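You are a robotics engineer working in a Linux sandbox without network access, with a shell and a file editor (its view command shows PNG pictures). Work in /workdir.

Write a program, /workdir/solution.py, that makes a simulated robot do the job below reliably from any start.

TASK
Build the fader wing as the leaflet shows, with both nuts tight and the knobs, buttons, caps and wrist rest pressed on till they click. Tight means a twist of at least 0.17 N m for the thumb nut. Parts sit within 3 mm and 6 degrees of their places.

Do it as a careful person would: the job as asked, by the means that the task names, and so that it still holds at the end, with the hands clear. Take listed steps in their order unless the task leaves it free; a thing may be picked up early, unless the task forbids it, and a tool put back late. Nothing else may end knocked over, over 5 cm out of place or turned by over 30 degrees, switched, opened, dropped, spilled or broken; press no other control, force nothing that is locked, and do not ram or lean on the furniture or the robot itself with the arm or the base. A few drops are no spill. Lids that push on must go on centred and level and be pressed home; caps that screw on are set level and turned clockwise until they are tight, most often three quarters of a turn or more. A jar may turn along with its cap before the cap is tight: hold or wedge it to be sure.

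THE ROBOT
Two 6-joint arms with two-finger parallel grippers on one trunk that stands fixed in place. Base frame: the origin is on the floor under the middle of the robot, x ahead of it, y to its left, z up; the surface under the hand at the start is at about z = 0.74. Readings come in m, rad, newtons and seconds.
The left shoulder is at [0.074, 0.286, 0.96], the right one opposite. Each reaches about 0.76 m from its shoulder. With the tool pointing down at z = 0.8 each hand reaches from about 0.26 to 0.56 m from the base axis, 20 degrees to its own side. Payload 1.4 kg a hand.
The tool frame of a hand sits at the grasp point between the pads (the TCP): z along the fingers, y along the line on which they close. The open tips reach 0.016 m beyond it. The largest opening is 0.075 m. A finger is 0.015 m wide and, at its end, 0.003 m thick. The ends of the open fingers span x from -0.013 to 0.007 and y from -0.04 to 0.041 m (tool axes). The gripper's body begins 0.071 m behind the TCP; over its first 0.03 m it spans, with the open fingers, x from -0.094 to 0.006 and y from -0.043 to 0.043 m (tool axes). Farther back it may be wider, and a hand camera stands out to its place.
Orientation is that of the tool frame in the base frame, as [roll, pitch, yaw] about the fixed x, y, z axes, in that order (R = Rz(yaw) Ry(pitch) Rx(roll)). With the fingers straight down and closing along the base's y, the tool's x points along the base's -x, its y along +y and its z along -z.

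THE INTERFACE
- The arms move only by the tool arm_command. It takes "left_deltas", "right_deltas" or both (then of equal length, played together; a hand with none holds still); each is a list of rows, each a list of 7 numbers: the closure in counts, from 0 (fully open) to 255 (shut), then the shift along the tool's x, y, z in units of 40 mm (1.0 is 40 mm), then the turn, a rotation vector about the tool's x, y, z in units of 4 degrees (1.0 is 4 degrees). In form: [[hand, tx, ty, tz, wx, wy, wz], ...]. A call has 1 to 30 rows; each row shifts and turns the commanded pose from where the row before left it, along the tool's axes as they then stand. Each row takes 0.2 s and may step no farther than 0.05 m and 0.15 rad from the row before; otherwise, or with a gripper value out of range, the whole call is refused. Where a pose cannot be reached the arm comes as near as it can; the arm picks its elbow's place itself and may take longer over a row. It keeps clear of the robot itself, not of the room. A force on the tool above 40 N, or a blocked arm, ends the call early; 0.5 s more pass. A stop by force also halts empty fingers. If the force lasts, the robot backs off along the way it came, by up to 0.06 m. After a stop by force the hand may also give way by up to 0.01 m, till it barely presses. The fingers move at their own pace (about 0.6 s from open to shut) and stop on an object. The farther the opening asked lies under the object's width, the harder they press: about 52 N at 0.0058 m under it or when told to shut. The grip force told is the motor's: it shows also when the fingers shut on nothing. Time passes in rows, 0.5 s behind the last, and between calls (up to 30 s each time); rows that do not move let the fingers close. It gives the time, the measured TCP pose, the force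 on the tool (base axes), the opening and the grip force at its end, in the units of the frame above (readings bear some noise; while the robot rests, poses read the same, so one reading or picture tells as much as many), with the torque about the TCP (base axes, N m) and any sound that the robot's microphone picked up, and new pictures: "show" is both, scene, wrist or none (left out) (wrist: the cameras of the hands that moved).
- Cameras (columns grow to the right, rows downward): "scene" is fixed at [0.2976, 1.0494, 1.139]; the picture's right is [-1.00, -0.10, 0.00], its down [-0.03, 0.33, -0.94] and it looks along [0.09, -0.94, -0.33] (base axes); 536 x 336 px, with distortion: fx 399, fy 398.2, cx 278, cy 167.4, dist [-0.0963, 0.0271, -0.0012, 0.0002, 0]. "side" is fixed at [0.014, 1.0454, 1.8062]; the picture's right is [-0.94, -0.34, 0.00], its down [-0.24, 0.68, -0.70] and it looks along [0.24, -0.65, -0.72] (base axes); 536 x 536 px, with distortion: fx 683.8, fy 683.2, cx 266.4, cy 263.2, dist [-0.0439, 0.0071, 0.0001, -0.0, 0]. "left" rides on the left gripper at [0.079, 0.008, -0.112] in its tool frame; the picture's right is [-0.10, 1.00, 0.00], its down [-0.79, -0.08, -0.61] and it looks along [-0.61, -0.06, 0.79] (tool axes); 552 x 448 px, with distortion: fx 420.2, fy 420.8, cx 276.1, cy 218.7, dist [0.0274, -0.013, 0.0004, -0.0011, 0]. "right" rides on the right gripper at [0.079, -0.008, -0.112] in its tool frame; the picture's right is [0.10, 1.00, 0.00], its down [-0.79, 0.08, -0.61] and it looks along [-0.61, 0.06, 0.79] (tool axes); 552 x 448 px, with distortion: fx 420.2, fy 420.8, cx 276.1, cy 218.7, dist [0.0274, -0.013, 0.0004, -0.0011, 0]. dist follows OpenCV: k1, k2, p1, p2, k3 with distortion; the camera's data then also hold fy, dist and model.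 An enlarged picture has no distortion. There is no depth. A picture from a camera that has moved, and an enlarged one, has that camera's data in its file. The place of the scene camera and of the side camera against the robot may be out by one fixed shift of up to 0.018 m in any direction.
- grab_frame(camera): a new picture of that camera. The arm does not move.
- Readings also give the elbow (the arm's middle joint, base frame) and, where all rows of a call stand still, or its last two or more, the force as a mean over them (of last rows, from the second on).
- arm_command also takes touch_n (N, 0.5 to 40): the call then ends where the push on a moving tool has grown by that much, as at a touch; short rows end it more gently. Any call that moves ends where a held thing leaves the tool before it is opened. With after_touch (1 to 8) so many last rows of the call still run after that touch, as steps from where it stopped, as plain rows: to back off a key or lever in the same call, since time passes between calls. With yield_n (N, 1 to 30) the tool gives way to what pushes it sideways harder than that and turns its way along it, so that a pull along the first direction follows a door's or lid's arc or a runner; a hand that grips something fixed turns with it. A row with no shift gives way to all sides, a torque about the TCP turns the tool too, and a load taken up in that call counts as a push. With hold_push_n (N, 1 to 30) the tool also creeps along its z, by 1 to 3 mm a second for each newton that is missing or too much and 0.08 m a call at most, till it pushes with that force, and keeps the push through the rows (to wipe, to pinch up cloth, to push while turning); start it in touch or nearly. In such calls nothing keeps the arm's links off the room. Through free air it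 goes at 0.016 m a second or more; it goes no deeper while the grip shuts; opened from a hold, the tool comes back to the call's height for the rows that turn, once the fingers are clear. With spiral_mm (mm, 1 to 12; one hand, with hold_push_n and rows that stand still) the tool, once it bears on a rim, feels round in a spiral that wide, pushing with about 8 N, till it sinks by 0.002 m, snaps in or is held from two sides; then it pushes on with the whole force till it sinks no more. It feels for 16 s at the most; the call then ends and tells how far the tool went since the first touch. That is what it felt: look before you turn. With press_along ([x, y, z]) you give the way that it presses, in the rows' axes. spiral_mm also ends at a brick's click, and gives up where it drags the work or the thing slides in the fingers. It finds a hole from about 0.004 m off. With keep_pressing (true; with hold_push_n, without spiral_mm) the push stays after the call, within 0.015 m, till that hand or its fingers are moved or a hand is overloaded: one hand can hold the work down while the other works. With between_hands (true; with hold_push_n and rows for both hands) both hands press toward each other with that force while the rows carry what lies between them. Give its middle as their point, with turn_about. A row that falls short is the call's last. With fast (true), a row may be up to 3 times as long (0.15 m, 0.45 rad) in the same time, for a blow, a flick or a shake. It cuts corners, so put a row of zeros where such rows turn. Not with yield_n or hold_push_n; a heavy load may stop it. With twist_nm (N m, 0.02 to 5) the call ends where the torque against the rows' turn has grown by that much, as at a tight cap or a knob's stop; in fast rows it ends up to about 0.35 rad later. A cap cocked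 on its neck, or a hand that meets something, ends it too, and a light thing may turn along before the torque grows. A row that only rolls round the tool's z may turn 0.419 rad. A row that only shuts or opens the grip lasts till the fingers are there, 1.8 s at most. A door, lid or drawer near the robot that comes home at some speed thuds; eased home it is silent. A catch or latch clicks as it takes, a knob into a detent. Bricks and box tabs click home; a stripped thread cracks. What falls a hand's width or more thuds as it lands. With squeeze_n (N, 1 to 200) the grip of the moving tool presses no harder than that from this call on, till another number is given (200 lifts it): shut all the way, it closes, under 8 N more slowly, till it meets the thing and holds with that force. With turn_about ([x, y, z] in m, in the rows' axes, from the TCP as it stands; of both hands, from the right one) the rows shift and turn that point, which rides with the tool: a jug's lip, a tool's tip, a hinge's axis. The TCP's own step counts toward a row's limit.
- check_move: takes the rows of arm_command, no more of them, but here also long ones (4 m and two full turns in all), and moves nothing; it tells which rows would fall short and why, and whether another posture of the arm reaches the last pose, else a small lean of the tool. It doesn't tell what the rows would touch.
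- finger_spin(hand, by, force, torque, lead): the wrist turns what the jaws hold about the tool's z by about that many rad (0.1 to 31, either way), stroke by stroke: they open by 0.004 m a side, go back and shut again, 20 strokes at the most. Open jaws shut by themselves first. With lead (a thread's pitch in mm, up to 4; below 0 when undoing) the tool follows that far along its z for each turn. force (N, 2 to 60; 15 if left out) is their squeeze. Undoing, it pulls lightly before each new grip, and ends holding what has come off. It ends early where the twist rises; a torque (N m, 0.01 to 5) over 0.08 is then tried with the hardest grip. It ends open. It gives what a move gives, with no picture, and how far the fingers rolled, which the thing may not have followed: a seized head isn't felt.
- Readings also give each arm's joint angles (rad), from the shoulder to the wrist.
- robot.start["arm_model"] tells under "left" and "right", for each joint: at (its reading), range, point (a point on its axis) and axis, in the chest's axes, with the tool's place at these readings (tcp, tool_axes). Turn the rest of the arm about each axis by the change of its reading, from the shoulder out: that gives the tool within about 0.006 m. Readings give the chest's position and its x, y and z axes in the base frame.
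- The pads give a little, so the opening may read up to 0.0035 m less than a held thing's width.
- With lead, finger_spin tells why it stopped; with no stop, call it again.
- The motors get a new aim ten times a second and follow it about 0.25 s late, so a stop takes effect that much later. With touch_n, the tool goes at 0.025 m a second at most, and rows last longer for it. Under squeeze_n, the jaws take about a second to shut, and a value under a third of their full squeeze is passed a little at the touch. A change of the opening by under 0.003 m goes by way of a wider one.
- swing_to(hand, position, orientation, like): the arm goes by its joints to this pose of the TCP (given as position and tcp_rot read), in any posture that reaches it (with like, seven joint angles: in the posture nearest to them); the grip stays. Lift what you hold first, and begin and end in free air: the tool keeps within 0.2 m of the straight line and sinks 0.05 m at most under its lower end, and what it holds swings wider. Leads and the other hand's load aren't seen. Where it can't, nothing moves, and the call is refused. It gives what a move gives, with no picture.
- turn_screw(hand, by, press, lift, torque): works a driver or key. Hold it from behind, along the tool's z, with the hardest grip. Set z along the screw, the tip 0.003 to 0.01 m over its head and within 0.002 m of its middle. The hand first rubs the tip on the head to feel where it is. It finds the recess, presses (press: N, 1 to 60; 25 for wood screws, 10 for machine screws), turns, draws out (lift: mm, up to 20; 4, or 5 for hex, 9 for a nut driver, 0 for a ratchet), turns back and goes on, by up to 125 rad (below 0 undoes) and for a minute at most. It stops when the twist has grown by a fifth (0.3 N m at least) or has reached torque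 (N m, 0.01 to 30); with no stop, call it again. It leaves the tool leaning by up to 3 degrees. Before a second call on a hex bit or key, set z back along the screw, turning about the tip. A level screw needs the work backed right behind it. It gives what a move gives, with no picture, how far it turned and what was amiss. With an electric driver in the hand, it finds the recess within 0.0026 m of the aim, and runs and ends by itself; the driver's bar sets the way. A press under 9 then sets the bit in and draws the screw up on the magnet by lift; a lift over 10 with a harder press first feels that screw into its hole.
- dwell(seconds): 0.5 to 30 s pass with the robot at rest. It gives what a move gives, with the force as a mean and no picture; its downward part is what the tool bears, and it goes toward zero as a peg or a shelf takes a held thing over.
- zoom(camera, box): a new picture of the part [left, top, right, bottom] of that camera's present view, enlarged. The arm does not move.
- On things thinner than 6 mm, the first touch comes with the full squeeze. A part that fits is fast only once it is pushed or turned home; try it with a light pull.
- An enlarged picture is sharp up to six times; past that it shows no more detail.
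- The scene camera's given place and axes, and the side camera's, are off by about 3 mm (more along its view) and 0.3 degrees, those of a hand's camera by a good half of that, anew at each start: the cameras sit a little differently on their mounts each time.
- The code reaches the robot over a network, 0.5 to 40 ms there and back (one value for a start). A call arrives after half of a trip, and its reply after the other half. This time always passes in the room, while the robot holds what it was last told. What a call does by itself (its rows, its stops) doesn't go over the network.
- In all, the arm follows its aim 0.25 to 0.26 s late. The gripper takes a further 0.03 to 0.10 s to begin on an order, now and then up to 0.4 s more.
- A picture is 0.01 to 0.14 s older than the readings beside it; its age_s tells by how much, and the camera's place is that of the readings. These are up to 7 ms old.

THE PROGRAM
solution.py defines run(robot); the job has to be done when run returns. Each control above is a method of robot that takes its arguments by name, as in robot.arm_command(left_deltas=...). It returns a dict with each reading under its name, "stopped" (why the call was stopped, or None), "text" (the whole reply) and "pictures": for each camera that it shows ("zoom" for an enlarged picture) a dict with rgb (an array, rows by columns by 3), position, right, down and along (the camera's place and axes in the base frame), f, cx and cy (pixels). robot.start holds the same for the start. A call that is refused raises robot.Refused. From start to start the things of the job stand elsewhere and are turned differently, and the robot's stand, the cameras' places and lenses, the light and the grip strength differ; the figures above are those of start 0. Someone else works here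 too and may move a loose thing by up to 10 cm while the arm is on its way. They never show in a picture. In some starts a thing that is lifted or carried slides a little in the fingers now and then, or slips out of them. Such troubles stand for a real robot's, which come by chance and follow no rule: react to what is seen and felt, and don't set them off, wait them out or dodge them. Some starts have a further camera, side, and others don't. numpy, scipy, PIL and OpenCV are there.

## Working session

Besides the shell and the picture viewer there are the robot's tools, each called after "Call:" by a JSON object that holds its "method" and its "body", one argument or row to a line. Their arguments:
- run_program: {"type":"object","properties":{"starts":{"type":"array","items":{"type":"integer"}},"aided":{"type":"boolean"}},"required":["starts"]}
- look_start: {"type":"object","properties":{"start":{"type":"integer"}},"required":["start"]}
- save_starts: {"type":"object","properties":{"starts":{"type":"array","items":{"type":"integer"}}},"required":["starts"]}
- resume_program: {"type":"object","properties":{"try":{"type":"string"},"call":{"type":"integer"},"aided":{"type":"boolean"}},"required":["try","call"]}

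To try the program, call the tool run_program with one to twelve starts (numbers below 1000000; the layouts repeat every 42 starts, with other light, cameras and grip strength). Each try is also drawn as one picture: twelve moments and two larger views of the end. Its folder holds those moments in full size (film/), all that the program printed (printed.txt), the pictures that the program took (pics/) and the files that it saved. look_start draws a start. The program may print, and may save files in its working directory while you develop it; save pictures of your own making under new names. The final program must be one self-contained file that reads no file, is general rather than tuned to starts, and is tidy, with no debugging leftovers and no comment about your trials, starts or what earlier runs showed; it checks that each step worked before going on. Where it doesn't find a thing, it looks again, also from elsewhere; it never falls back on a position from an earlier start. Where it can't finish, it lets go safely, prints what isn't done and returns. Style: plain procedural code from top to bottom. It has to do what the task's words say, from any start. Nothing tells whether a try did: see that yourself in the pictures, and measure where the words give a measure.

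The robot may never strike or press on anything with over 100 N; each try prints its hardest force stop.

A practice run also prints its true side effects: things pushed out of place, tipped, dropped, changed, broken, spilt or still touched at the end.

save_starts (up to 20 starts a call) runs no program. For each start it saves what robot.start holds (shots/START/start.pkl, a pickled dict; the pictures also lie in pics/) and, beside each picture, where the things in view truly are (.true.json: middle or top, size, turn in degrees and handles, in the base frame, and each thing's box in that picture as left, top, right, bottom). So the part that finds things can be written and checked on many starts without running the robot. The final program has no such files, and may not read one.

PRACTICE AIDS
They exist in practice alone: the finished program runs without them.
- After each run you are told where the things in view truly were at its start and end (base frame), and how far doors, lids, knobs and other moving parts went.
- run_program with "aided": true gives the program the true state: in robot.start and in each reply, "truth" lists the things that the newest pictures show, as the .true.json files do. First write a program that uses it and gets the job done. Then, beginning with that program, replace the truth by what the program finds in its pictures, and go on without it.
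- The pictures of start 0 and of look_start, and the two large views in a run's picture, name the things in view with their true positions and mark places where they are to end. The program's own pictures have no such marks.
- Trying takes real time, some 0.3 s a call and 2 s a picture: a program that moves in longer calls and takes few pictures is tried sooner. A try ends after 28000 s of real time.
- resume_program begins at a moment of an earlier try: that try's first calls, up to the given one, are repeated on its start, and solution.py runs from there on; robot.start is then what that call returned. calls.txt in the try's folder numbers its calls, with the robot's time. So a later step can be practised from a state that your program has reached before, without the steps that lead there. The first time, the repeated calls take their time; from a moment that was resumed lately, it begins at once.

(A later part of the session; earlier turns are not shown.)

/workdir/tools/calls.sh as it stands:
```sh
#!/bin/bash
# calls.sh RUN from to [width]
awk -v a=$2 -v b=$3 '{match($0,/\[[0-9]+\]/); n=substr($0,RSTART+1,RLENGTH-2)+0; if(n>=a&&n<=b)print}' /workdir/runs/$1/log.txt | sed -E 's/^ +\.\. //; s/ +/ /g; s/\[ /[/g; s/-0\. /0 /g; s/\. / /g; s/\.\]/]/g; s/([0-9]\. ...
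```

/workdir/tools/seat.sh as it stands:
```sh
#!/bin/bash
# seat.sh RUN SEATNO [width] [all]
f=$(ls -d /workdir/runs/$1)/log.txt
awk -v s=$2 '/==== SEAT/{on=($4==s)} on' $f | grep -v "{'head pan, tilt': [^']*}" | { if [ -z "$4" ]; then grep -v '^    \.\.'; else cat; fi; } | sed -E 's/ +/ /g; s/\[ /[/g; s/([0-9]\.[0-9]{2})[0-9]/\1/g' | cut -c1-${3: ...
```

```bash
cd /workdir && cat src/h_work.py
```

```text
# ---------------------------------------------------------------- taking and moving a part

CARRYING = BOARD + 0.105
LAID_ON = ("fader", "plate", "nut")     # the parts that don't click
HEEL_FIRST = pose(turn(-0.06 * Y), (0.002, 0, 0.0033))      # how a fader enters its pocket, from its seat
TRIES = 25                              # searches and moves for one part
NUT_TWIST = 0.33                        # N m, well over the 0.17 asked for, as the joints' friction blurs it


def sight_board(world, view):
    """Maps the board where a view shows its wooden rim, a line of a warmer colour than what lies on either side."""
    red, _, blue = cv2.split(cv2.blur(view["rgb"].astype(np.float32), (3, 3)))
    warmth, shift = np.float32(np.where(view["covered"], np.nan, (red - blue) / (red + blue + 20))), 0 * X
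    for across, rim in BOARD_RIMS:
        points = carry(world["fitted_bench"], rim * MM)[:, None] + np.outer(range(-16, 17), across) * MM
        profiles = cv2.remap(warmth, np.float32(project(view, points)), None, cv2.INTER_NEAREST, borderValue=np.nan)
        ridges = profiles[:, 4:-4] - np.maximum(profiles[:, :-8], profiles[:, 8:])
        best = np.nansum(ridges, axis=0).argmax()
        if np.sum(ridges[:, best] > 0.08) > max(11, 0.4 * np.isfinite(ridges[:, best]).sum()):
            shift = shift + (best - 12) * MM * across
    note("  board", shift * 1000, level=2)
    map_ground(world, shift)


def follow(world, view, part, reach):
    """Fits a listed part again, near where it was. Gives its pose and a score."""
    shape, span = KINDS[part["kind"]]["shape"], KINDS[part["kind"]]["span"]
    guesses = [turned(part["pose"], Z * step * 0.008 / span, middle_of(shape, part["pose"])) for step in range(-3, 4)]
    return max((refit(world, view, part["kind"], guess, 0.0015 + span / 80) for guess in slide(view, shape, guesses, reach)[:2]),
               key=lambda fit: fit[1])


def relocate(world, view, part, reach):
    """Fits a listed part again, as it lay or else in any other way, allowing for the hand's sag. Gives its pose and a score."""
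    kind, fits = part["kind"], []
    for sag in (0, 0.004, -0.004):
        seen = {**view, "camera": shifted(view["camera"], -Z * sag)}
        frame, score = follow(world, seen, part, reach)
        if kind != "plate" and (kind != "fader" or score < 0.8):
            yaws = heading(frame[:3, 1]) + np.radians([90, -90]) if kind == "wrist rest" else None
            other = recognise(world, seen, kind, carry(frame if score > 0.5 else part["pose"], landmark(kind)), yaws, reach)
            frame, score = other if other[1] > score + 0.05 else (frame, score)
        if "alike" in KINDS[kind]:
            frame, score = refit_lengthwise(world, seen, kind, frame)
        fits.append((shifted(frame, Z * sag), score - 8 * abs(sag)))
        if score > 0.8 or unit(view["camera"][:3, 3] - frame[:3, 3])[2] > 0.75:
            break
    frame, score = max(fits, key=lambda fit: fit[1])
    note("locate", kind, float(score), np.r_[difference(part["pose"], frame)] * 1000, "tilt", int(np.degrees(np.arccos(np.clip(frame[2, 2], -1, 1)))), len(fits))
    keep("fit", name=kind, pose=frame, view=view["n"], score=score)  #dev
    return frame, score


def locate_on_chassis(world, arm, part):
    """Looks at a part that lies loose on the chassis. Tells if it is there."""
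    place = inv(world["chassis"]) @ part["pose"]
    view = sight_chassis(world, arm, part["kind"], part["pose"]) or look(arm)
    part["pose"] = world["chassis"] @ place
    part["pose"], score = max((track(view, KINDS[part["kind"]]["shape"], guess, 0.002, (0.003,) * 3 + (0.1,) * 3, 800)
                               for guess in (part["pose"], relocate(world, view, part, 0.01)[0])), key=lambda fit: fit[1])
    note("on chassis", float(score), np.r_[difference(world["chassis"] @ place, part["pose"])] * 1000)
    keep("fit", name=part["kind"], pose=part["pose"], view=view["n"], score=score)  #dev
    return score > 0.55


def locate(world, arm, part):
    """Looks at a part from just above it and corrects the map around it and the hand's height. Tells if it is there."""
    shape, span = (KINDS[part["kind"]][key] for key in ("shape", "span"))
    if on_chassis(world, middle_of(shape, part["pose"])):
        return locate_on_chassis(world, arm, part)
    for reach in (0.013, 0.035):
        view = look(arm, middle_of(shape, part["pose"]), span + 2 * reach)
        sight_board(world, view)
        frame, score = relocate(world, {**view, "heights": cv2.dilate(without_stand(world["ground"]), np.ones((11, 11)))}, part, reach)
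        shown = span > 0.1 or in_view(view, carry(frame, shape["corners"])).mean() > 0.5
        if shown and score > max((0.68 if part["kind"] == "nut" else 0.74) - 0.06 * len(world["misses"]), 0.52):
            break
    else:
        world["misses"].append(middle_of(shape, part["pose"]))
        return False
    sag = -Z * np.clip(clearance(world["ground"], surface_points(shape, frame)), -0.004, 0.004)
    note("  sag", sag[2] * 1000)
    arm["base"], view["camera"], part["pose"] = (shifted(each, sag) for each in (arm["base"], view["camera"], frame))
    sight_board(world, view)
    for other in world["parts"]:
        shape = KINDS[other["kind"]]["shape"]
        near = norm((other["pose"] - part["pose"])[:3, 3]) < span + 0.05
        if other is not part and near and in_view(view, carry(other["pose"], shape["corners"])).mean() > 0.6:
            frame, score = follow(world, view, other, 0.006)
            frame = stand(world, view, shape, frame)
            if score > 0.75 and norm(middle_of(shape, frame) - middle_of(shape, other["pose"])) < 0.008:
                other["pose"] = frame
    return True


def approach(world, move):
    """Brings the open hand over the part and plans the move anew from what it sees there. Gives that move, or None."""
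    arm, part = take_arm(world, move["arm"]["side"]), move["part"]
    for _ in range(4):
        planned, obstacles = move["tool"], obstacle_map(world)
        above = shifted(planned, 0.035 * way_up(planned))
        roomy = clearance(obstacles, hand_at(above, 0.06)) > 0.008 and trunk_room(arm, planned, 0.06) > 0.01
        arm["closure"] = closure_for(0.06 if roomy else move["opening"])
        if not travel(arm, above, CARRYING, obstacles):
            arm["shunned"] += [planned] * 4
            return None
        DEV["tag"] = "pre " + part["kind"]  #dev
        if not locate(world, arm, part):
            strike_off(world, part)
            arm["shunned"].append(planned)
            return None
        move = plan_move(world, arm, part, move["make_goals"], move["skews"], planned)
        if move["cost"] == np.inf:
            return None
        if (norm(difference(planned, move["tool"]), axis=1) < (0.025, 0.4)).all():
            return move
    return None


def grip(world, move):
    """Grips the part and lifts it. Gives the hold, with the part's pose in the tool's frame, or None."""
    arm, part = move["arm"], move["part"]
    shape, start, tool = KINDS[part["kind"]]["shape"], tool_pose(arm), move["tool"]
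    set_opening(arm, move["opening"])
    path = [shifted(tool, way_up(tool) * height) for height in (0.03, 0.022, 0.016, 0.01, 0.005, 0.001)]
    if move["narrow"]:
        glide(arm, *path[:3])
        line_up(arm, pose(), path[2], (0.7 * MM, 2.5 * MM, 0.03))
    glide(arm, *path[3 * move["narrow"]:])
    miss = line_up(arm, pose(), tool, (1.2 * MM, 1.2 * MM, 0.04))
    if miss < 0.004:
        shut_gently(arm)
    note("grip", miss * 1000, "opening", move["opening"] * 1000, "width", arm["width"] * 1000, move["grasp"]["width"] * 1000)
    if miss >= 0.004 or arm["width"] < min(move["grasp"]["width"], 0.013) - 0.003:
        set_opening(arm, move["opening"])
        glide(arm, path[0], start)
        arm["shunned"].append(tool)
        part["score"] -= 0.2
        return None
    held = inv(tool_pose(arm)) @ part["pose"]
    squaring = swing_between((held @ move["grasp"]["tool"])[:3, 1], Y)
    choices = [turned(held, squaring * share, PAD) for share in np.linspace(1, 0, 11 if norm(squaring) > 0.2 else 1)]
    held = min(choices, key=lambda choice: abs(np.ptp(carry(choice, shape["corners"])[:, 1]) - arm["width"] - MM))
    hold = {"kind": part["kind"], "width": arm["width"], "seen_at": part["pose"][:3, 3],
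            "pose": shifted(held, -Y * carry(held @ move["grasp"]["tool"], PAD))}
    strike_off(world, part)
    set_load(arm, KINDS[part["kind"]].get("weight", 0))
    glide(arm, shifted(tool, Z * 0.025), step=0.005)
    if still_held(arm, hold) and height_over(arm, tool) > 0.01:
        return hold
    note("not lifted", arm["width"] * 1000, height_over(arm, tool) * 1000)
    let_go(arm, 0.004)
    return None


def still_held(arm, hold):
    return arm["width"] > min(hold["width"], 0.013) - 0.004


def sight_held(arm, hold):
    """Corrects how the part sits in the fingers, where it may have slid or swung. Gives the view."""
    shape, span = KINDS[hold["kind"]]["shape"], KINDS[hold["kind"]]["span"]
    view = look(arm, (tool_pose(arm) @ hold["pose"])[:3, 3], span)
    believed, pad, closing = view["tool"] @ hold["pose"], carry(view["tool"], PAD), view["tool"][:3, 1]
    fits = []
    for along, down, swing in itertools.product(range(-6, 7, 2), (0, 3, 6), (0, 0.15, -0.15, 0.35, -0.35)):
        guess = shifted(turned(believed, closing * swing, pad), (along * unit(np.cross(closing, Z)) - down * Z) * MM)
        frame, score = track(view, shape, guess, 0.002, (0.002, 0.002, 0.0006, 0.03, 0.03, 0.03), 500)
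        doubt = 10 * norm(carry(frame @ inv(believed), pad) - pad) + 0.7 * norm(difference(believed, frame)[1])
        fits.append((frame, score - doubt))
    frame, score = max(fits, key=lambda fit: fit[1])
    note("  held", float(score), np.r_[difference(hold["pose"], inv(view["tool"]) @ frame)] * 1000, "width", arm["width"] * 1000)
    keep("fit", name=hold["kind"], pose=frame, view=view["n"], score=score)  #dev
    hold["seen_at"] = pad
    if score > 0.5:
        hold["pose"] = inv(view["tool"]) @ frame
    return view


def let_go(arm, gap):
    """Opens the fingers by a gap on each side and draws them off the part."""
    set_load(arm, 0)
    set_opening(arm, arm["width"] + 2 * gap + MM)
    tool = tool_pose(arm)
    glide(arm, shifted(tool, way_up(tool) * 0.02), shifted(tool, way_up(tool) * 0.02 + Z * 0.02))


def place_aside(world, move, hold, obstacles):
    """Chooses a free place on the board for the held part, or else the one it came from. Gives a gap and a pose."""
    arm, grasp = move["arm"], {"tool": inv(hold["pose"]), "width": move["arm"]["width"]}
    goals = board_goals(world, arm, {"kind": hold["kind"], "pose": tool_pose(arm) @ hold["pose"]}, obstacles)
    strained = [(goal, extra + 1, steepest + 4) for goal, extra, steepest in goals]
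    cost, gap, goal = min(best_goal(arm, obstacles, grasp, goals), best_goal(arm, obstacles - 0.002, grasp, strained),
                          key=lambda choice: choice[0])
    if cost > 4:
        arm["shunned"].append(move["tool"])
    if cost == np.inf:
        gap, goal = 0.002, move["tool"] @ hold["pose"]
        goal = shifted(goal, -Z * min(clearance(world["ground"], surface_points(KINDS[hold["kind"]]["shape"], goal)), 0))
    note("aside", float(cost), goal[:3, 3] * 1000, "tilt", int(np.degrees(np.arccos(np.clip(goal[2, 2], -1, 1)))))
    return gap, goal


def set_aside(world, move, hold):
    """Sets the held part down where it is easier to take. Where it meets something on the way down, it goes elsewhere."""
    arm, shape, obstacles, gap = move["arm"], KINDS[hold["kind"]]["shape"], obstacle_map(world), 0.002
    DEV["tag"] = "held " + hold["kind"]  #dev
    for _ in range(3):
        if not still_held(arm, hold):
            break
        sight_held(arm, hold)
        gap, goal = place_aside(world, move, hold, obstacles)
        travel(arm, shifted(goal @ inv(hold["pose"]), Z * 0.02), CARRYING, obstacles)
        if not still_held(arm, hold):
            break
        sight_held(arm, hold)
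        tool = goal @ inv(hold["pose"])
        tool = shifted(tool, Z * max(0, MM - clearance(obstacles, hand_at(tool, arm["width"] + 2 * gap))))
        glide(arm, tool, step=0.004)
        line_up(arm, pose(), tool, (5 * MM, 0.8 * MM, 0.2))
        if height_over(arm, tool) < 0.007:
            break
        note("place taken")
        cv2.circle(obstacles, ((goal[:2, 3] - MAP_CORNER) / MM).astype(int), 45, BOARD + 0.02, -1)
    if still_held(arm, hold):
        axis = np.abs(goal[2, :3]).argmax()
        goal = turned(goal, swing_between(goal[:3, axis] * np.sign(goal[2, axis]), Z), goal[:3, 3])
        goal = shifted(goal, -Z * clearance(world["ground"], surface_points(shape, goal)))
        world["parts"].append({"kind": hold["kind"], "pose": goal, "score": 1.5})
    let_go(arm, gap)


# ---------------------------------------------------------------- fitting a part

def assembly_shape(world):
    """The chassis with all that is fitted to it."""
    pieces = [(CHASSIS, pose()), *((KINDS[kind]["shape"], seat) for kind, seat in world["fitted"])]
    return make_shape(*([carry(seat, item * MM) / MM for shape, seat in pieces for item in shape[key]]
                        for key in ("solids", "marks")))


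def sight_chassis(world, arm, kind, frame):
    """Corrects the chassis's place and the hand's height from a view around a part. Gives that view, or None."""
    for span, reach in ((max(KINDS[kind]["span"], 0.11), 0), (1, 0.03)):
        view = look(arm, frame[:3, 3], span)
        mask = cv2.dilate(np.uint8(silhouette(view, KINDS[kind]["shape"]["solids"], frame)), np.ones((7, 7))) > 0
        beside, guesses = {**view, "covered": view["covered"] | mask}, [world["chassis"]]
        if reach:
            guesses = [world["chassis"] @ pose(turn(Z * yaw), shift) for yaw in np.arange(-3, 3.1, 0.5) * reach
                       for shift in block(*[(-reach / 2, 0, reach / 2)] * 2, [0])]
            guesses = [track(beside, world["assembly"], guess, 0.01, (0.02, 0.02, 0.02, 0.2, 0.2, 0.1), 1500)[0]
                       for guess in slide(beside, world["assembly"], guesses, reach / 2)[:4]]
        seen, score = max((track(beside, world["assembly"], guess, 0.004, (0.004, 0.004, 0.002, 0.003, 0.003, 0.01), 2500)
                           for guess in guesses), key=lambda fit: fit[1])
        note("  chassis", float(score), np.r_[difference(world["chassis"], seen)] * 1000)
        keep("fit", name="assembly", fitted=list(world["fitted"]), pose=seen, view=view["n"], score=score)  #dev
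        if score > 0.55 and seen[2, 2] > 0.999 and abs(seen[2, 3] - BOARD) < 0.008:
            world["chassis"] = flat_on_board(seen)
            correction = world["chassis"] @ inv(seen)
            arm["base"], view["camera"] = correction @ arm["base"], correction @ view["camera"]
            return view
    return None


def find_chassis_again(world):
    """Looks for the chassis from high above, in case it has been moved."""
< truncated lines 267-298 >
....005 if KINDS[kind]["span"] > 0.1 else 0.01 * KINDS[kind]["turns"]])
    DEV["tag"] = "hover " + kind  #dev
    if not still_held(arm, hold) or not (kind == "plate" or sight_chassis(world, arm, kind, tool_pose(arm) @ hold["pose"])):
        return None
    seat = shifted(sight_stem(world, sight_held(arm, hold), hold, planned), aside)
    entry = shifted(seat @ HEEL_FIRST if kind == "fader" else seat, (-MM if kind == "wrist rest" else 0, 0, mouth))

    def tool_for(place):
        return world["chassis"] @ place @ inv(hold["pose"])

    room = clearance(height_map(world), hand_at(tool_for(seat), arm["width"]))
    if reach_margin(arm, tool_for(seat)) < 0 or room < -0.003 or norm(difference(tool_pose(arm), tool_for(seat))[1]) > 0.4:
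        note("cannot seat", room * 1000, reach_margin(arm, tool_for(seat)))
        return None
    if kind == "fader":
        clear_of_wall = shifted(entry, (0.006, 0, 0.025))
        glide(arm, tool_for(clear_of_wall))
        line_up(arm, hold["pose"], world["chassis"] @ clear_of_wall, (2 * MM, 5 * MM, 0.03))
        glide(arm, tool_for(shifted(entry, (0.0035, 0, 0.005))), step=0.006)
    else:
        glide(arm, shifted(tool_for(entry), Z * max(0.012, 0.028 - mouth)), shifted(tool_for(entry), (0.002, 0, 0.005)), step=0.006)
    line_up(arm, hold["pose"], world["chassis"] @ entry, tolerance * [3, 1, 2], 0.004)
    DEV["tag"] = "near " + kind  #dev
    if kind != "plate":
        sight_chassis(world, arm, kind, tool_pose(arm) @ hold["pose"])
    if line_up(arm, hold["pose"], world["chassis"] @ entry, tolerance, 0.0037) > 0.006:
        note("not lined up")
        return None
    dip(arm, height_over(arm, tool_for(entry)) + 0.003)
    if kind == "fader":
        press(arm, tool_for(entry), 1.5, 1.8, 15)
        note("  heel in", np.r_[difference(tool_for(seat), tool_pose(arm))] * 1000)
        glide(arm, tool_for(shifted(entry, (-0.005, 0, -0.0043))), step=0.002)
        note("  drawn back", np.r_[difference(tool_for(seat), tool_pose(arm))] * 1000)
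        press(arm, tool_for(seat), 3, 1.8, 15, pull=-2 * world["chassis"][:3, 0])
    return tool_for(seat)


def wiggle(arm, tool, height):
    """Sways the held part ever wider under a light push till it has sunk to a height over its seat. Tells if it has."""
    for sway in (1.8, 2.5, 3.2):
        if "snap" not in arm["heard"]:
            press(arm, tool, 2, sway, 15)
        note("  wiggled", np.r_[difference(tool, tool_pose(arm))] * 1000, arm["heard"])
        if height_over(arm, tool) < height or "snap" in arm["heard"]:
            return True
    return False


def press_home(arm, tool, forces):
    """Presses ever harder until there is a click."""
    for force in forces:
        if "snap" not in arm["heard"] and height_over(arm, tool) > -0.007:
            press(arm, tool, force)
            note("  pressed", force, np.r_[difference(tool, tool_pose(arm))] * 1000, arm["heard"])


def work_in(arm, kind, tool):
    """Works a part that was dipped at its seat all the way down. Tells whether it got there."""
    entered = entry_height(kind) - (0.0027 if kind == "fader" else 0.0032)
    sunk = wiggle(arm, tool, entered if kind in LAID_ON else min(entered, height_over(arm, tool) - MM))
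    if not sunk and kind == "plate":
        feel_round(arm)
    elif not sunk and kind == "fader":
        press(arm, tool, 2, 2.5, 15, pull=600 * difference(tool_pose(arm), tool)[0] * [1, 1, 0])
    elif not sunk and kind != "nut":
        press(arm, tool, 7, 1.8, 15)
    note("  felt", np.r_[difference(tool, tool_pose(arm))] * 1000, arm["heard"], level=1 + sunk)
    if "snap" in arm["heard"] or height_over(arm, tool) > entered:
        return "snap" in arm["heard"]
    if height_over(arm, tool) > 0.003:
        glide(arm, tool, step=0.003)
    if kind == "wrist rest":        # it is pressed home from above, as a finger would jam between it and the plate
        return height_over(arm, tool) < 0.003 or wiggle(arm, tool, 0.003)
    if kind in LAID_ON:
        wiggle(arm, tool, 0.0012)
        return kind != "nut" or height_over(arm, tool) < 0.003
    press_home(arm, tool, (6, 13, 18))
    return "snap" in arm["heard"] or (kind != "button" and height_over(arm, tool) < entry_height(kind) - 0.008)


def insert(world, move, hold):
    """Carries the held part to its seat and works it in. Tells whether it went in, or at least holds against a light pull."""
    arm, kind, planned = move["arm"], hold["kind"], inv(world["chassis"]) @ move["goal"]
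    hover = Z * max(entry_height(kind) + 0.014, 0.032)
    above_seat = shifted(move["goal"] @ inv(hold["pose"]), hover)
    if not any(still_held(arm, hold) and travel(arm, above_seat, CARRYING + 0.015, obstacle_map(world)) for _ in range(2)):
        return False
    arm["heard"] = ""
    for attempt, aside in enumerate((0, 0, 0.8, 0.8, 0.8)):
        tool = aim_at_seat(world, arm, hold, planned, turn(Z * 2.1 * attempt) @ X * aside * MM)
        if tool is None:
            return False
        note("dipped", attempt, np.r_[difference(tool, tool_pose(arm))] * 1000)
        if work_in(arm, kind, tool):
            return True
        glide(arm, shifted(tool, Z * (entry_height(kind) + 0.005)))
        if height_over(arm, tool) < 0.002:
            note("holds fast")
            return True
        glide(arm, shifted(tool, hover))
    return False


def round_nut(arm, point, yaw):
    """The upright tool with a point between its pads, turned by yaw from the way in which the arm reaches there."""
    axes = leaning(arm, point, yaw / DEGREE, 0)
    return pose(axes, point - axes @ PAD)


def stroke(arm, point, last, **options):
    """Turns the hand about a point between its pads, as far as a yaw."""
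    first = heading(turn(-Z * heading(point - arm["foot"])) @ -tool_pose(arm)[:3, 0])
    yaws = [first, *np.linspace(first, last, int(abs(last - first) / 0.135) + 2)]
    drive(arm, [joints_for(arm, round_nut(arm, point, yaw)) for yaw in yaws], **options)
    note("  stroke", np.r_[difference(round_nut(arm, point, last), tool_pose(arm))] * 1000, arm["width"] * 1000, level=1 if last < 0 else 2)


def bears_twist(arm):
    """Twists the gripped nut with the wrist's motor, again while it gives. Tells whether it comes to bear that."""
    for _ in range(3):
        send(arm, [at_ease(arm) + [0, 0, 0, 0, 0, 0.063]] * 3)
        twist = (STIFFNESS * (arm["aim"] - arm["joints"] - 1.3 * arm["friction"]))[5]
        note("  twist", float(twist), arm["joints"][5], arm["reply"]["left_moment"][2], arm["width"] * 1000, arm["heard"])
        if not 0.19 < twist < NUT_TWIST:
            break
    return twist >= NUT_TWIST and arm["width"] > 0.017


def tighten(arm, seat):
    """Screws the held nut down its stud, stroke by stroke. Tells whether it got tight."""
    stroke(arm, seat + 0.0175 * Z, -1.85)
    for _ in range(24):
        set_opening(arm, 0.045)
        stroke(arm, seat + 0.0125 * Z, 1.85)
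        renew_aim(arm, arm["aim"])
        line_up(arm, pose(), round_nut(arm, seat + 0.0125 * Z, 1.85), (1.5 * MM, 2.5 * MM, 1))
        set_opening(arm, 0)
        if arm["width"] < 0.01:
            return False
        if bears_twist(arm):
            return True
        stroke(arm, seat + 0.011 * Z, -1.85, squeeze_n=18, twist_nm=0.12)
    return False


def inspect(world, arm, kind, seat):
    """Looks at a part that was let go at its seat. Gives its pose from the seat, or None if it isn't there."""
    shape, place = KINDS[kind]["shape"], carry(world["chassis"], seat[:3, 3])
    lies = [pose(position=Z * height * MM) for height in np.arange(0, KINDS[kind]["mouth"] + 2, 3)]
    DEV["tag"] = "put " + kind  #dev
    set_opening(arm, 0.07)
    if kind == "fader":
        lies += [pose(turn(0.05 * end * Y), (-0.002 * end, 0, 0.00275)) for end in (1, -1)]
        travel(arm, viewpoint(arm, place + 0.01 * Z, pointing_down(-1.45, 0.1), 0.21), CARRYING - 0.01)
    elif KINDS[kind]["span"] > 0.2:
        travel(arm, shifted(tool_pose(arm), Z * 0.09), CARRYING)
    view = sight_chassis(world, arm, kind, world["chassis"] @ seat)
    if view is None:
        return None
    frame, score = max((track(view, shape, world["chassis"] @ seat @ lie, 0.002, (0.0004, 0.0004, 0.004, 0.02, 0.02, 0.03), 800)
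                        for lie in lies), key=lambda fit: fit[1])
    note("  inspect", float(score), np.r_[difference(world["chassis"] @ seat, frame)] * 1000)
    keep("fit", name=kind, pose=frame, view=view["n"], score=score, camera=view["camera"])  #dev
    return inv(world["chassis"] @ seat) @ frame if score > 0.45 else None


def press_from_above(world, arm, kind, seat, axes, height):
    """Presses on a part's top with shut fingers until it clicks. Tells whether the fingers met the part."""
    top = KINDS[kind]["shape"]["corners"][:, 2].max()
    set_opening(arm, 0.004)
    for along in (0, 0.05, -0.05) if kind == "wrist rest" else (0,):
        tool = pose(axes, carry(world["chassis"] @ seat, np.array([0, along, top + 0.005])) - axes @ PAD)
        glide(arm, shifted(tool, Z * 0.025), shifted(tool, Z * (height + 0.004)))
        line_up(arm, pose(), shifted(tool, Z * height), (1.5 * MM, 3 * MM, 0.1), 0.003)
        note("from above")
        press_home(arm, tool, (6, 13, 20, 28))
        met = height_over(arm, tool) > -0.007
        glide(arm, shifted(tool, Z * 0.03))
        if "snap" in arm["heard"] or not met:
            break
    return met


def fit_held_part(world, move, hold):
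    """Fits the held part and checks that it sits right. Tells whether it does."""
    arm, kind = move["arm"], hold["kind"]
    seat = shifted(inv(world["chassis"]) @ move["goal"], -Z * KINDS[kind].get("short", 0) * MM)
    if not insert(world, move, hold):
        set_aside(world, move, hold)
        return False
    fast = tighten(arm, carry(world["chassis"], seat[:3, 3])) if kind == "nut" else kind in LAID_ON
    axes = tool_pose(arm)[:3, :3]
    let_go(arm, move["gap"])
    off = inspect(world, arm, kind, seat)
    if kind not in LAID_ON and "snap" not in arm["heard"] and off is not None and off[2, 2] > 0.98:
        met = press_from_above(world, arm, kind, seat, axes, max(off[2, 3], 0))
        off = inspect(world, arm, kind, seat) if met else None
    if (kind not in LAID_ON and "snap" in arm["heard"]) or (kind == "nut" and fast and off is None):
        fast, off = True, pose()
    if off is None:
        return False
    corners = KINDS[kind]["shape"]["corners"]
    note("  off", np.abs(carry(off, corners) - corners).max(0) * 1000, fast)
    if not fast or np.abs(carry(off, corners) - corners).max() > (0.0045 if kind == "plate" else 0.0027):
        world["parts"].append({"kind": kind, "pose": world["chassis"] @ seat @ off, "score": 2})
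        return False
    world["fitted"].append((kind, seat @ pose(turn(Z * heading(off[:3, 0])), off[:3, 3] * [1, 1, 0])))
    world["assembly"] = assembly_shape(world)
    map_ground(world)
    return True


def fit_next_part(world):
    """Finds, takes and fits the part that the leaflet asks for next. Tells whether that worked."""
    kind = SEATS[len(world["fitted"])][0]
    last_seen, searches, world["misses"] = world["chassis"][:3, 3], 0, []
    for _ in range(TRIES):
        parts = parts_of(world, kind)
        if len(parts) < still_needed(world, kind) and (searches < 2 or not parts):
            DEV["tag"] = "again"  #dev
            survey(world, [kind], last_seen, searches % 2 != on_chassis(world, last_seen))
            searches += 1
            continue
        strays = [part for part in parts if on_chassis(world, part["pose"][:3, 3])]
        move = choose_move(world, strays or parts)
        if strays and move["cost"] == np.inf:
            move = choose_move(world, parts)
        if move["cost"] == np.inf:
            note("no move")
            world["parts"] = [part for part in world["parts"] if part["kind"] != kind]
            continue
        note("MOVE", move["part"]["kind"], move["arm"]["side"], move["make_goals"].__name__, float(move["cost"]), move["part"]["pose"][:3, 3] * 1000, "z", move["tool"][:3, 2])
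        last_seen = move["part"]["pose"][:3, 3]
        if kind == "plate" and move["make_goals"] is seat_goals:
            arm = take_arm(world, "left")
            travel(arm, shifted(move["goal"] @ move["grasp"]["tool"], Z * 0.03), CARRYING)
            sight_chassis(world, arm, "nut", move["goal"])
        move = approach(world, move)
        hold = move and grip(world, move)
        if hold and move["make_goals"] is board_goals:
            set_aside(world, move, hold)
        elif hold and fit_held_part(world, move, hold):
            return True
        elif hold:
            find_chassis_again(world)
        if hold and len(parts_of(world, kind)) < len(parts):
            last_seen, searches = hold["seen_at"], 0
    return False


# ---------------------------------------------------------------- the job

def set_up(world):
    """Finds the chassis, learns both arms' errors from it and lists the parts. Tells whether the chassis is there."""
    chassis = find_chassis(take_arm(world, "left"))
    if chassis is None:
        return False
    world["chassis"] = world["fitted_bench"] = chassis = calibrate(world["left"], chassis, 0.05)
    world["leaflet"] = chassis @ pose(position=(0.213, -0.22, 0))
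    arm = take_arm(world, "right")
    calibrate(arm, chassis, 1e-4)
    tool = overlook(arm, carry(world["leaflet"], 0.015 * X), [0.33, 0.29, 0.37])
    if tool is not None and travel(arm, tool, BOARD + 0.13):
        DEV["tag"] = "leaflet"  #dev
        sight_leaflet(world, look(arm))
    map_ground(world)
    DEV["tag"] = "survey"  #dev
    for kinds, thorough in itertools.product((["plate"], KINDS), (False, True)):
        if not thorough or any(len(parts_of(world, kind)) < still_needed(world, kind) for kind in kinds):
            survey(world, kinds, carry(chassis, 0.3 * Y), thorough)
    return True


def put_down(arm):
    """Lowers what the hand may still hold until it touches, and lets go of it."""
    if arm["closure"] == 255:
        tool = tool_pose(arm)
        path = straight(tool, shifted(tool, Z * (BOARD + 0.02 - tool[2, 3])), 0.005)
        drive(arm, [joints_for(arm, lower) for lower in path], touch_n=10)
        let_go(arm, 0.004)


def run(robot):
    arms = {side: new_arm(robot, side) for side in ("left", "right")}
    world = {**arms, "parts": [], "fitted": [], "misses": [], "assembly": CHASSIS}
    try:
        going_well = set_up(world)
        while going_well and len(world["fitted"]) < len(SEATS):
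            going_well = fit_next_part(world)
    except (robot.Refused, ArithmeticError, LookupError, ValueError, cv2.error) as trouble:
        print("Can't go on:", trouble)
    for arm in arms.values():
        with contextlib.suppress(robot.Refused):
            put_down(arm)
            park(arm)
    left_over = [kind for kind, _ in SEATS[len(world["fitted"]):]]
    print("Not fitted: " + ", ".join(left_over) if left_over else "The fader wing is built.")
```

```bash
cd /workdir && tools/seat.sh 029_start70 3 170 | head -80
```

```text
[361] ==== SEAT 3 fader t 659.90 cpu 84.59 wall 1024.94 MB 183
[361] MOVE fader right board_goals 11.15 [602.2 -96.4 747.8] z [0.8 -0. -0.6]
[366] locate fader 0.86 [2.8 0.5 0.6 0.2 -0.2 24.6] tilt 89 1
[366] sag -0.64
[371] grip 4.69 opening 25.00 width 25.20 7.00
[373] MOVE fader right board_goals 12.41 [605. -95.9 747.8] z [0.5 0.5 -0.7]
[376] locate fader 0.54 [73.7 88.4 -3.7 1108. -1274.2 1120.1] tilt 0 3
[377] locate fader 0.52 [133.5 221.5 -5.2 2093.5 -2342.2 -0.2] tilt 90 3
[380] survey right [577.4 -90.5 749. ] 4049
[383] survey right [607.5 -0.6 749. ] 3593
[384] fit fader 0.85 1.00 [649.5 -39.3 747.8] tilt 90
[384] MOVE fader left board_goals 12.58 [631.1 -39.1 747.8] z [0.5 -0.6 -0.6]
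[390] locate fader 0.86 [-1.8 -0.1 -4. -0.1 -0.1 -1.3] tilt 90 3
[390] sag 3.98
[395] grip 4.05 opening 50.00 width 49.90 21.50
[397] MOVE fader right board_goals 12.91 [629.3 -39.2 747.8] z [0.5 0.6 -0.6]
[404] locate fader 0.96 [3.4 1.2 0.2 -0.1 -0.2 12.1] tilt 89 1
[404] sag -0.24
[409] grip 4.72 opening 50.00 width 49.90 21.50
[411] MOVE fader left board_goals 14.08 [632.6 -38. 747.8] z [0.5 -0.6 -0.6]
[418] locate fader 0.89 [-3.3 -0.4 -4.1 0.1 0.2 -10.2] tilt 90 3
[418] sag 4.00
[423] grip 4.30 opening 50.00 width 49.90 21.50
[425] MOVE fader right board_goals 14.43 [629.4 -38.3 747.7] z [0.5 0.6 -0.6]
[432] locate fader 0.96 [3.1 0.7 0.4 -0.1 -0.2 13. ] tilt 89 1
[432] sag -0.34
[437] grip 4.55 opening 50.00 width 49.90 21.50
[439] MOVE fader right board_goals 15.06 [632.4 -37.7 747.8] z [0.6 0.5 -0.6]
[442] locate fader 0.96 [0.6 0. -0.1 -0.1 0. -3.9] tilt 89 1
[442] sag 0.07
[449] grip 13.57 opening 35.50 width 36.00 7.00
[451] MOVE fader left board_goals 15.60 [633.1 -37.7 747.8] z [0.5 -0.6 -0.6]
[458] locate fader 0.90 [-3.7 -0.6 -4. 0.1 0.2 -9. ] tilt 90 3
[458] sag 3.95
[463] grip 4.75 opening 50.00 width 49.90 21.50
[465] MOVE fader right board_goals 14.43 [629.4 -38.3 747.8] z [0.7 0.2 -0.7]
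[472] locate fader 0.96 [6.7 1.3 0.4 0.2 -0.3 7.9] tilt 89 1
[472] sag -0.37
[475] locate fader 0.95 [12.9 2.8 -0. -0.2 -0. 250.4] tilt 89 1
[475] sag 0.03
[475] MOVE fader left board_goals 12.57 [649. -34.2 747.8] z [0.6 -0.5 -0.6]
[482] locate fader 0.88 [-39.6 94.8 3.7 3047.2 744.1 -135.1] tilt 94 1
[482] sag -1.80
[482] MOVE button right board_goals 5.23 [601.1 3.3 744. ] z [0.4 0.6 -0.7]
[489] locate button 0.94 [-2.8 -3.8 0.9 5.8 16.6 40.1] tilt 26 1
[489] sag -0.71
[494] grip 4.20 opening 28.00 width 28.10 16.00
[496] MOVE button left board_goals 5.57 [598.3 -0.5 744.1] z [0.3 -0.7 -0.7]
[503] locate button 0.85 [-2.3 -3.4 -3.5 35.9 21.4 22.4] tilt 27 3
[503] sag 3.72
[516] grip 3.74 opening 28.00 width 15.10 16.00
[518] held 0.75 [-6.7 0.1 3.9 6.5 94.5 -7.4] width 15.10
[518] aside 1.46 [324.6 60.2 753.3] tilt 28
[522] held 0.86 [0. -0.4 -0.1 -0.7 0.3 -1. ] width 15.10
[525] no move
[525] FAILED fader
```

```bash
cd /workdir && for r in "366 372" "390 395" "404 409" "489 494" "503 516"; do echo "-- $r"; tools/calls.sh 029_start70 $r 170 | grep -v "board\|head pan"; done; cat dev/t_pop.py
```

```text
-- 366 372
[366] locate fader 0.86 [2.8 0.5 0.6 0.2 -0.2 24.6] tilt 89 1
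[366] sag -0.64
[368] line_up [1.2 -2 -5.4 -4 ] [-6.3 4.9]
[369] nudge [0 11 0 -6.3 10.9 0 ] [1.5 6 0.3 -18.1 3.1 -0.6] [1.6 1.5 1.6 1.1 1.9 1.6]
[369] line_up [-0.8 -3.2 -4.5 -3.7] [-8.2 16.4]
[370] nudge [0 5.8 0 8.5 12.5 0 ] [-4 -0.2 -1.1 4.4 7 1.5] [1.6 1.7 1.6 2.1 2.2 1.6]
[370] line_up [-1.4 0.4 -4.5 6.6] [-4.1 15.3]
[371] nudge [0 4.9 0 9.2 -6.2 0 ] [0 0.6 -1.4 0.7 -4.6 0.2] [1.6 1.9 1.6 2.4 1.7 1.6]
[371] line_up [-1.5 -0.4 -4.4 3.3] [-7 14.3]
[371] grip 4.69 opening 25.00 width 25.20 7.00
-- 390 395
[390] locate fader 0.86 [-1.8 -0.1 -4 -0.1 -0.1 -1.3] tilt 90 3
[390] sag 3.98
[392] line_up [2.1 0 -3.7 -0.2] [-4.3 -4.8]
[393] nudge [0 7.9 0 -10.2 -3.7 0 ] [-0.2 7.6 -9.9 -9.5 -6.3 -0.3] [1.6 1.2 1.6 1.9 1.1 1.6]
[393] line_up [-1.1 0.6 -3.8 -5 ] [-2.8 7.2]
[394] nudge [0 4.1 0 8.4 1.7 0 ] [0.7 -3.9 5.8 5.5 2.6 0.2] [1.6 1.5 1.6 1.7 1.7 1.6]
[394] line_up [0.5 -0.2 -3.4 -3.6] [-4.5 0.1]
[395] nudge [0 6 0 -2.9 1.3 0 ] [1.1 2.4 -6 1.1 3.1 0.4] [1.6 1.7 1.6 2.2 1.6 1.6]
[395] line_up [-0.3 -0.1 -4 -2.2] [-1.8 1.6]
[395] grip 4.05 opening 50.00 width 49.90 21.50
-- 404 409
[404] locate fader 0.96 [3.4 1.2 0.2 -0.1 -0.2 12.1] tilt 89 1
[404] sag -0.24
[406] line_up [1.9 0 -5.2 -6.3] [-6.2 9.4]
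[407] nudge [0 10.2 0 -10.7 4.8 0 ] [0.2 4.3 -1.3 -12.5 0.4 -0.4] [1.6 1.5 1.6 1.2 1.9 1.6]
[407] line_up [0 -0.6 -4.7 -6.6] [-8.6 18.6]
[408] nudge [0 6.6 0 2 5.2 0 ] [0.5 -1.6 2.7 -1.5 3 1.5] [1.6 1.8 1.6 2.1 2.1 1.6]
[408] line_up [0.1 -0.5 -4.8 -3.9] [-7.6 18.8]
[409] nudge [0 6.9 0 1.6 3.8 0 ] [-0.1 2 -3.7 1.2 1.7 0.2] [1.6 1.9 1.6 2.1 2.2 1.6]
[409] line_up [-0.5 -0.4 -4.7 -2.4] [-6.7 19.5]
[409] grip 4.72 opening 50.00 width 49.90 21.50
-- 489 494
[489] locate button 0.94 [-2.8 -3.8 0.9 5.8 16.6 40.1] tilt 26 1
[489] sag -0.71
[491] line_up [-0.5 2.1 -4.2 3.5] [-1.8 2.9]
[492] nudge [0 9.1 0 -6.6 -11.4 0 ] [0.6 3.5 -1.8 -8.8 -4 1.9] [1.6 1.5 1.6 1.2 1.9 1.6]
[492] line_up [-1.4 0.7 -3.9 1.6] [-7.9 7.2]
[493] nudge [0 6.3 0 3.4 -5.9 0 ] [-2 5.8 -11.5 9.4 -5 -1.8] [1.6 1.6 1.6 1.5 2 1.6]
[493] line_up [-1.7 1.2 -3.6 -0.9] [-9.3 3.5]
[494] nudge [0 6.3 0 2.6 -7.5 0 ] [0.3 -3.2 6.7 -5.1 -6.2 1.7] [1.6 1.9 1.6 1.8 2.1 1.6]
[494] line_up [-0.7 0.3 -4.1 -4.1] [-15 2.3]
[494] grip 4.20 opening 28.00 width 28.10 16.00
-- 503 516
[503] locate button 0.85 [-2.3 -3.4 -3.5 35.9 21.4 22.4] tilt 27 3
[503] sag 3.72
[505] line_up [1.2 -2.7 -8 -8 ] [-3.5 3.9]
[506] nudge [0 14 0 -14 13.2 0 ] [0.5 3.9 -4.9 -10.7 7.5 -0.8] [1.6 1.5 1.6 2.1 2.1 1.6]
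[506] line_up [-0.6 -1.1 -8.7 -5.2] [7 11.8]
[507] nudge [0 14 0 -1.5 8 0 ] [2.3 -4.1 11.7 -6.2 6.3 -0.5] [1.6 1.8 1.6 1.8 2.2 1.6]
[507] line_up [-0.1 -1.8 -8.1 -4.5] [11.5 8.3]
[508] nudge [0 14 0 -5.9 10.1 0 ] [-2.3 -0.4 1.7 -3.3 11.6 2.3] [1.6 1.9 1.6 2 2.1 1.6]
[508] line_up [1.4 0.9 -8.7 5.7] [20.7 7.9]
[509] line_up [0.7 -3.9 -0.6 -4.5] [-7 -8.1]
[510] nudge [0 0 0 -14 14 -0] [0.1 0.9 -5.2 -8.1 6.9 -0.3] [1.6 1.6 1.6 2.1 2.1 1.6]
[510] line_up [-0.6 -2.3 -2.8 -1.1] [3.1 0.8]
[511] nudge [0 7.2 0 -6.3 12.4 0 ] [3 -0.1 6.3 -9.6 10.5 1.4] [1.6 1.5 1.6 1.9 2.2 1.6]
[511] line_up [-1.2 -2.5 -2.2 2.5] [12.2 1.5]
[512] nudge [0 6.2 0 -5 12.7 0 ] [-2.1 -2.2 4.4 -2.6 8.8 -1.8] [1.6 1.8 1.6 2.1 2.5 1.6]
[512] line_up [0.6 -0.3 -2.8 7.9] [19.7 -2.1]
[513] nudge [0 5.4 0 -4.2 -2.4 0 ] [0.3 -2.3 5.3 -5.7 -4.5 -0.1] [1.6 1.9 1.6 1.9 1.1 1.6]
[513] line_up [-0.2 -0.9 -2.6 5.2] [17.1 1.7]
[514] nudge [0 5.4 0 -3 2.8 0 ] [1.3 3.7 -8 0.9 11.7 1 ] [1.6 1.9 1.6 2.2 2.2 1.6]
[514] line_up [-0.3 0.1 -3.7 10.8] [27.3 1.8]
[516] grip 3.74 opening 28.00 width 15.10 16.00
import sys,pickle,numpy as np
np.set_printoptions(precision=1,suppress=True,linewidth=200)
def recs(r):
    out=[]
    with open(f'runs/{r}/log.pkl','rb') as f:
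        while True:
            try: out.append(pickle.load(f))
            except EOFError: return out
for a in sys.argv[1:]:
    r,lo,hi=a.split(':')
    print(r)
    for d in recs(r.replace('_','_start')):
        if d['kind']=='call' and int(lo)<=d['n']<=int(hi):
            q=d['r']; print(d['n'],d['name'],np.array(q['left_position'])*1000,np.array(q['left_tcp_rot'])*1000,q['left_ft_force'],q['left_moment'],'w %.1f'%(q['left_gripper_width']*1000),q['left_grip_force'],q.get('heard',''))
```

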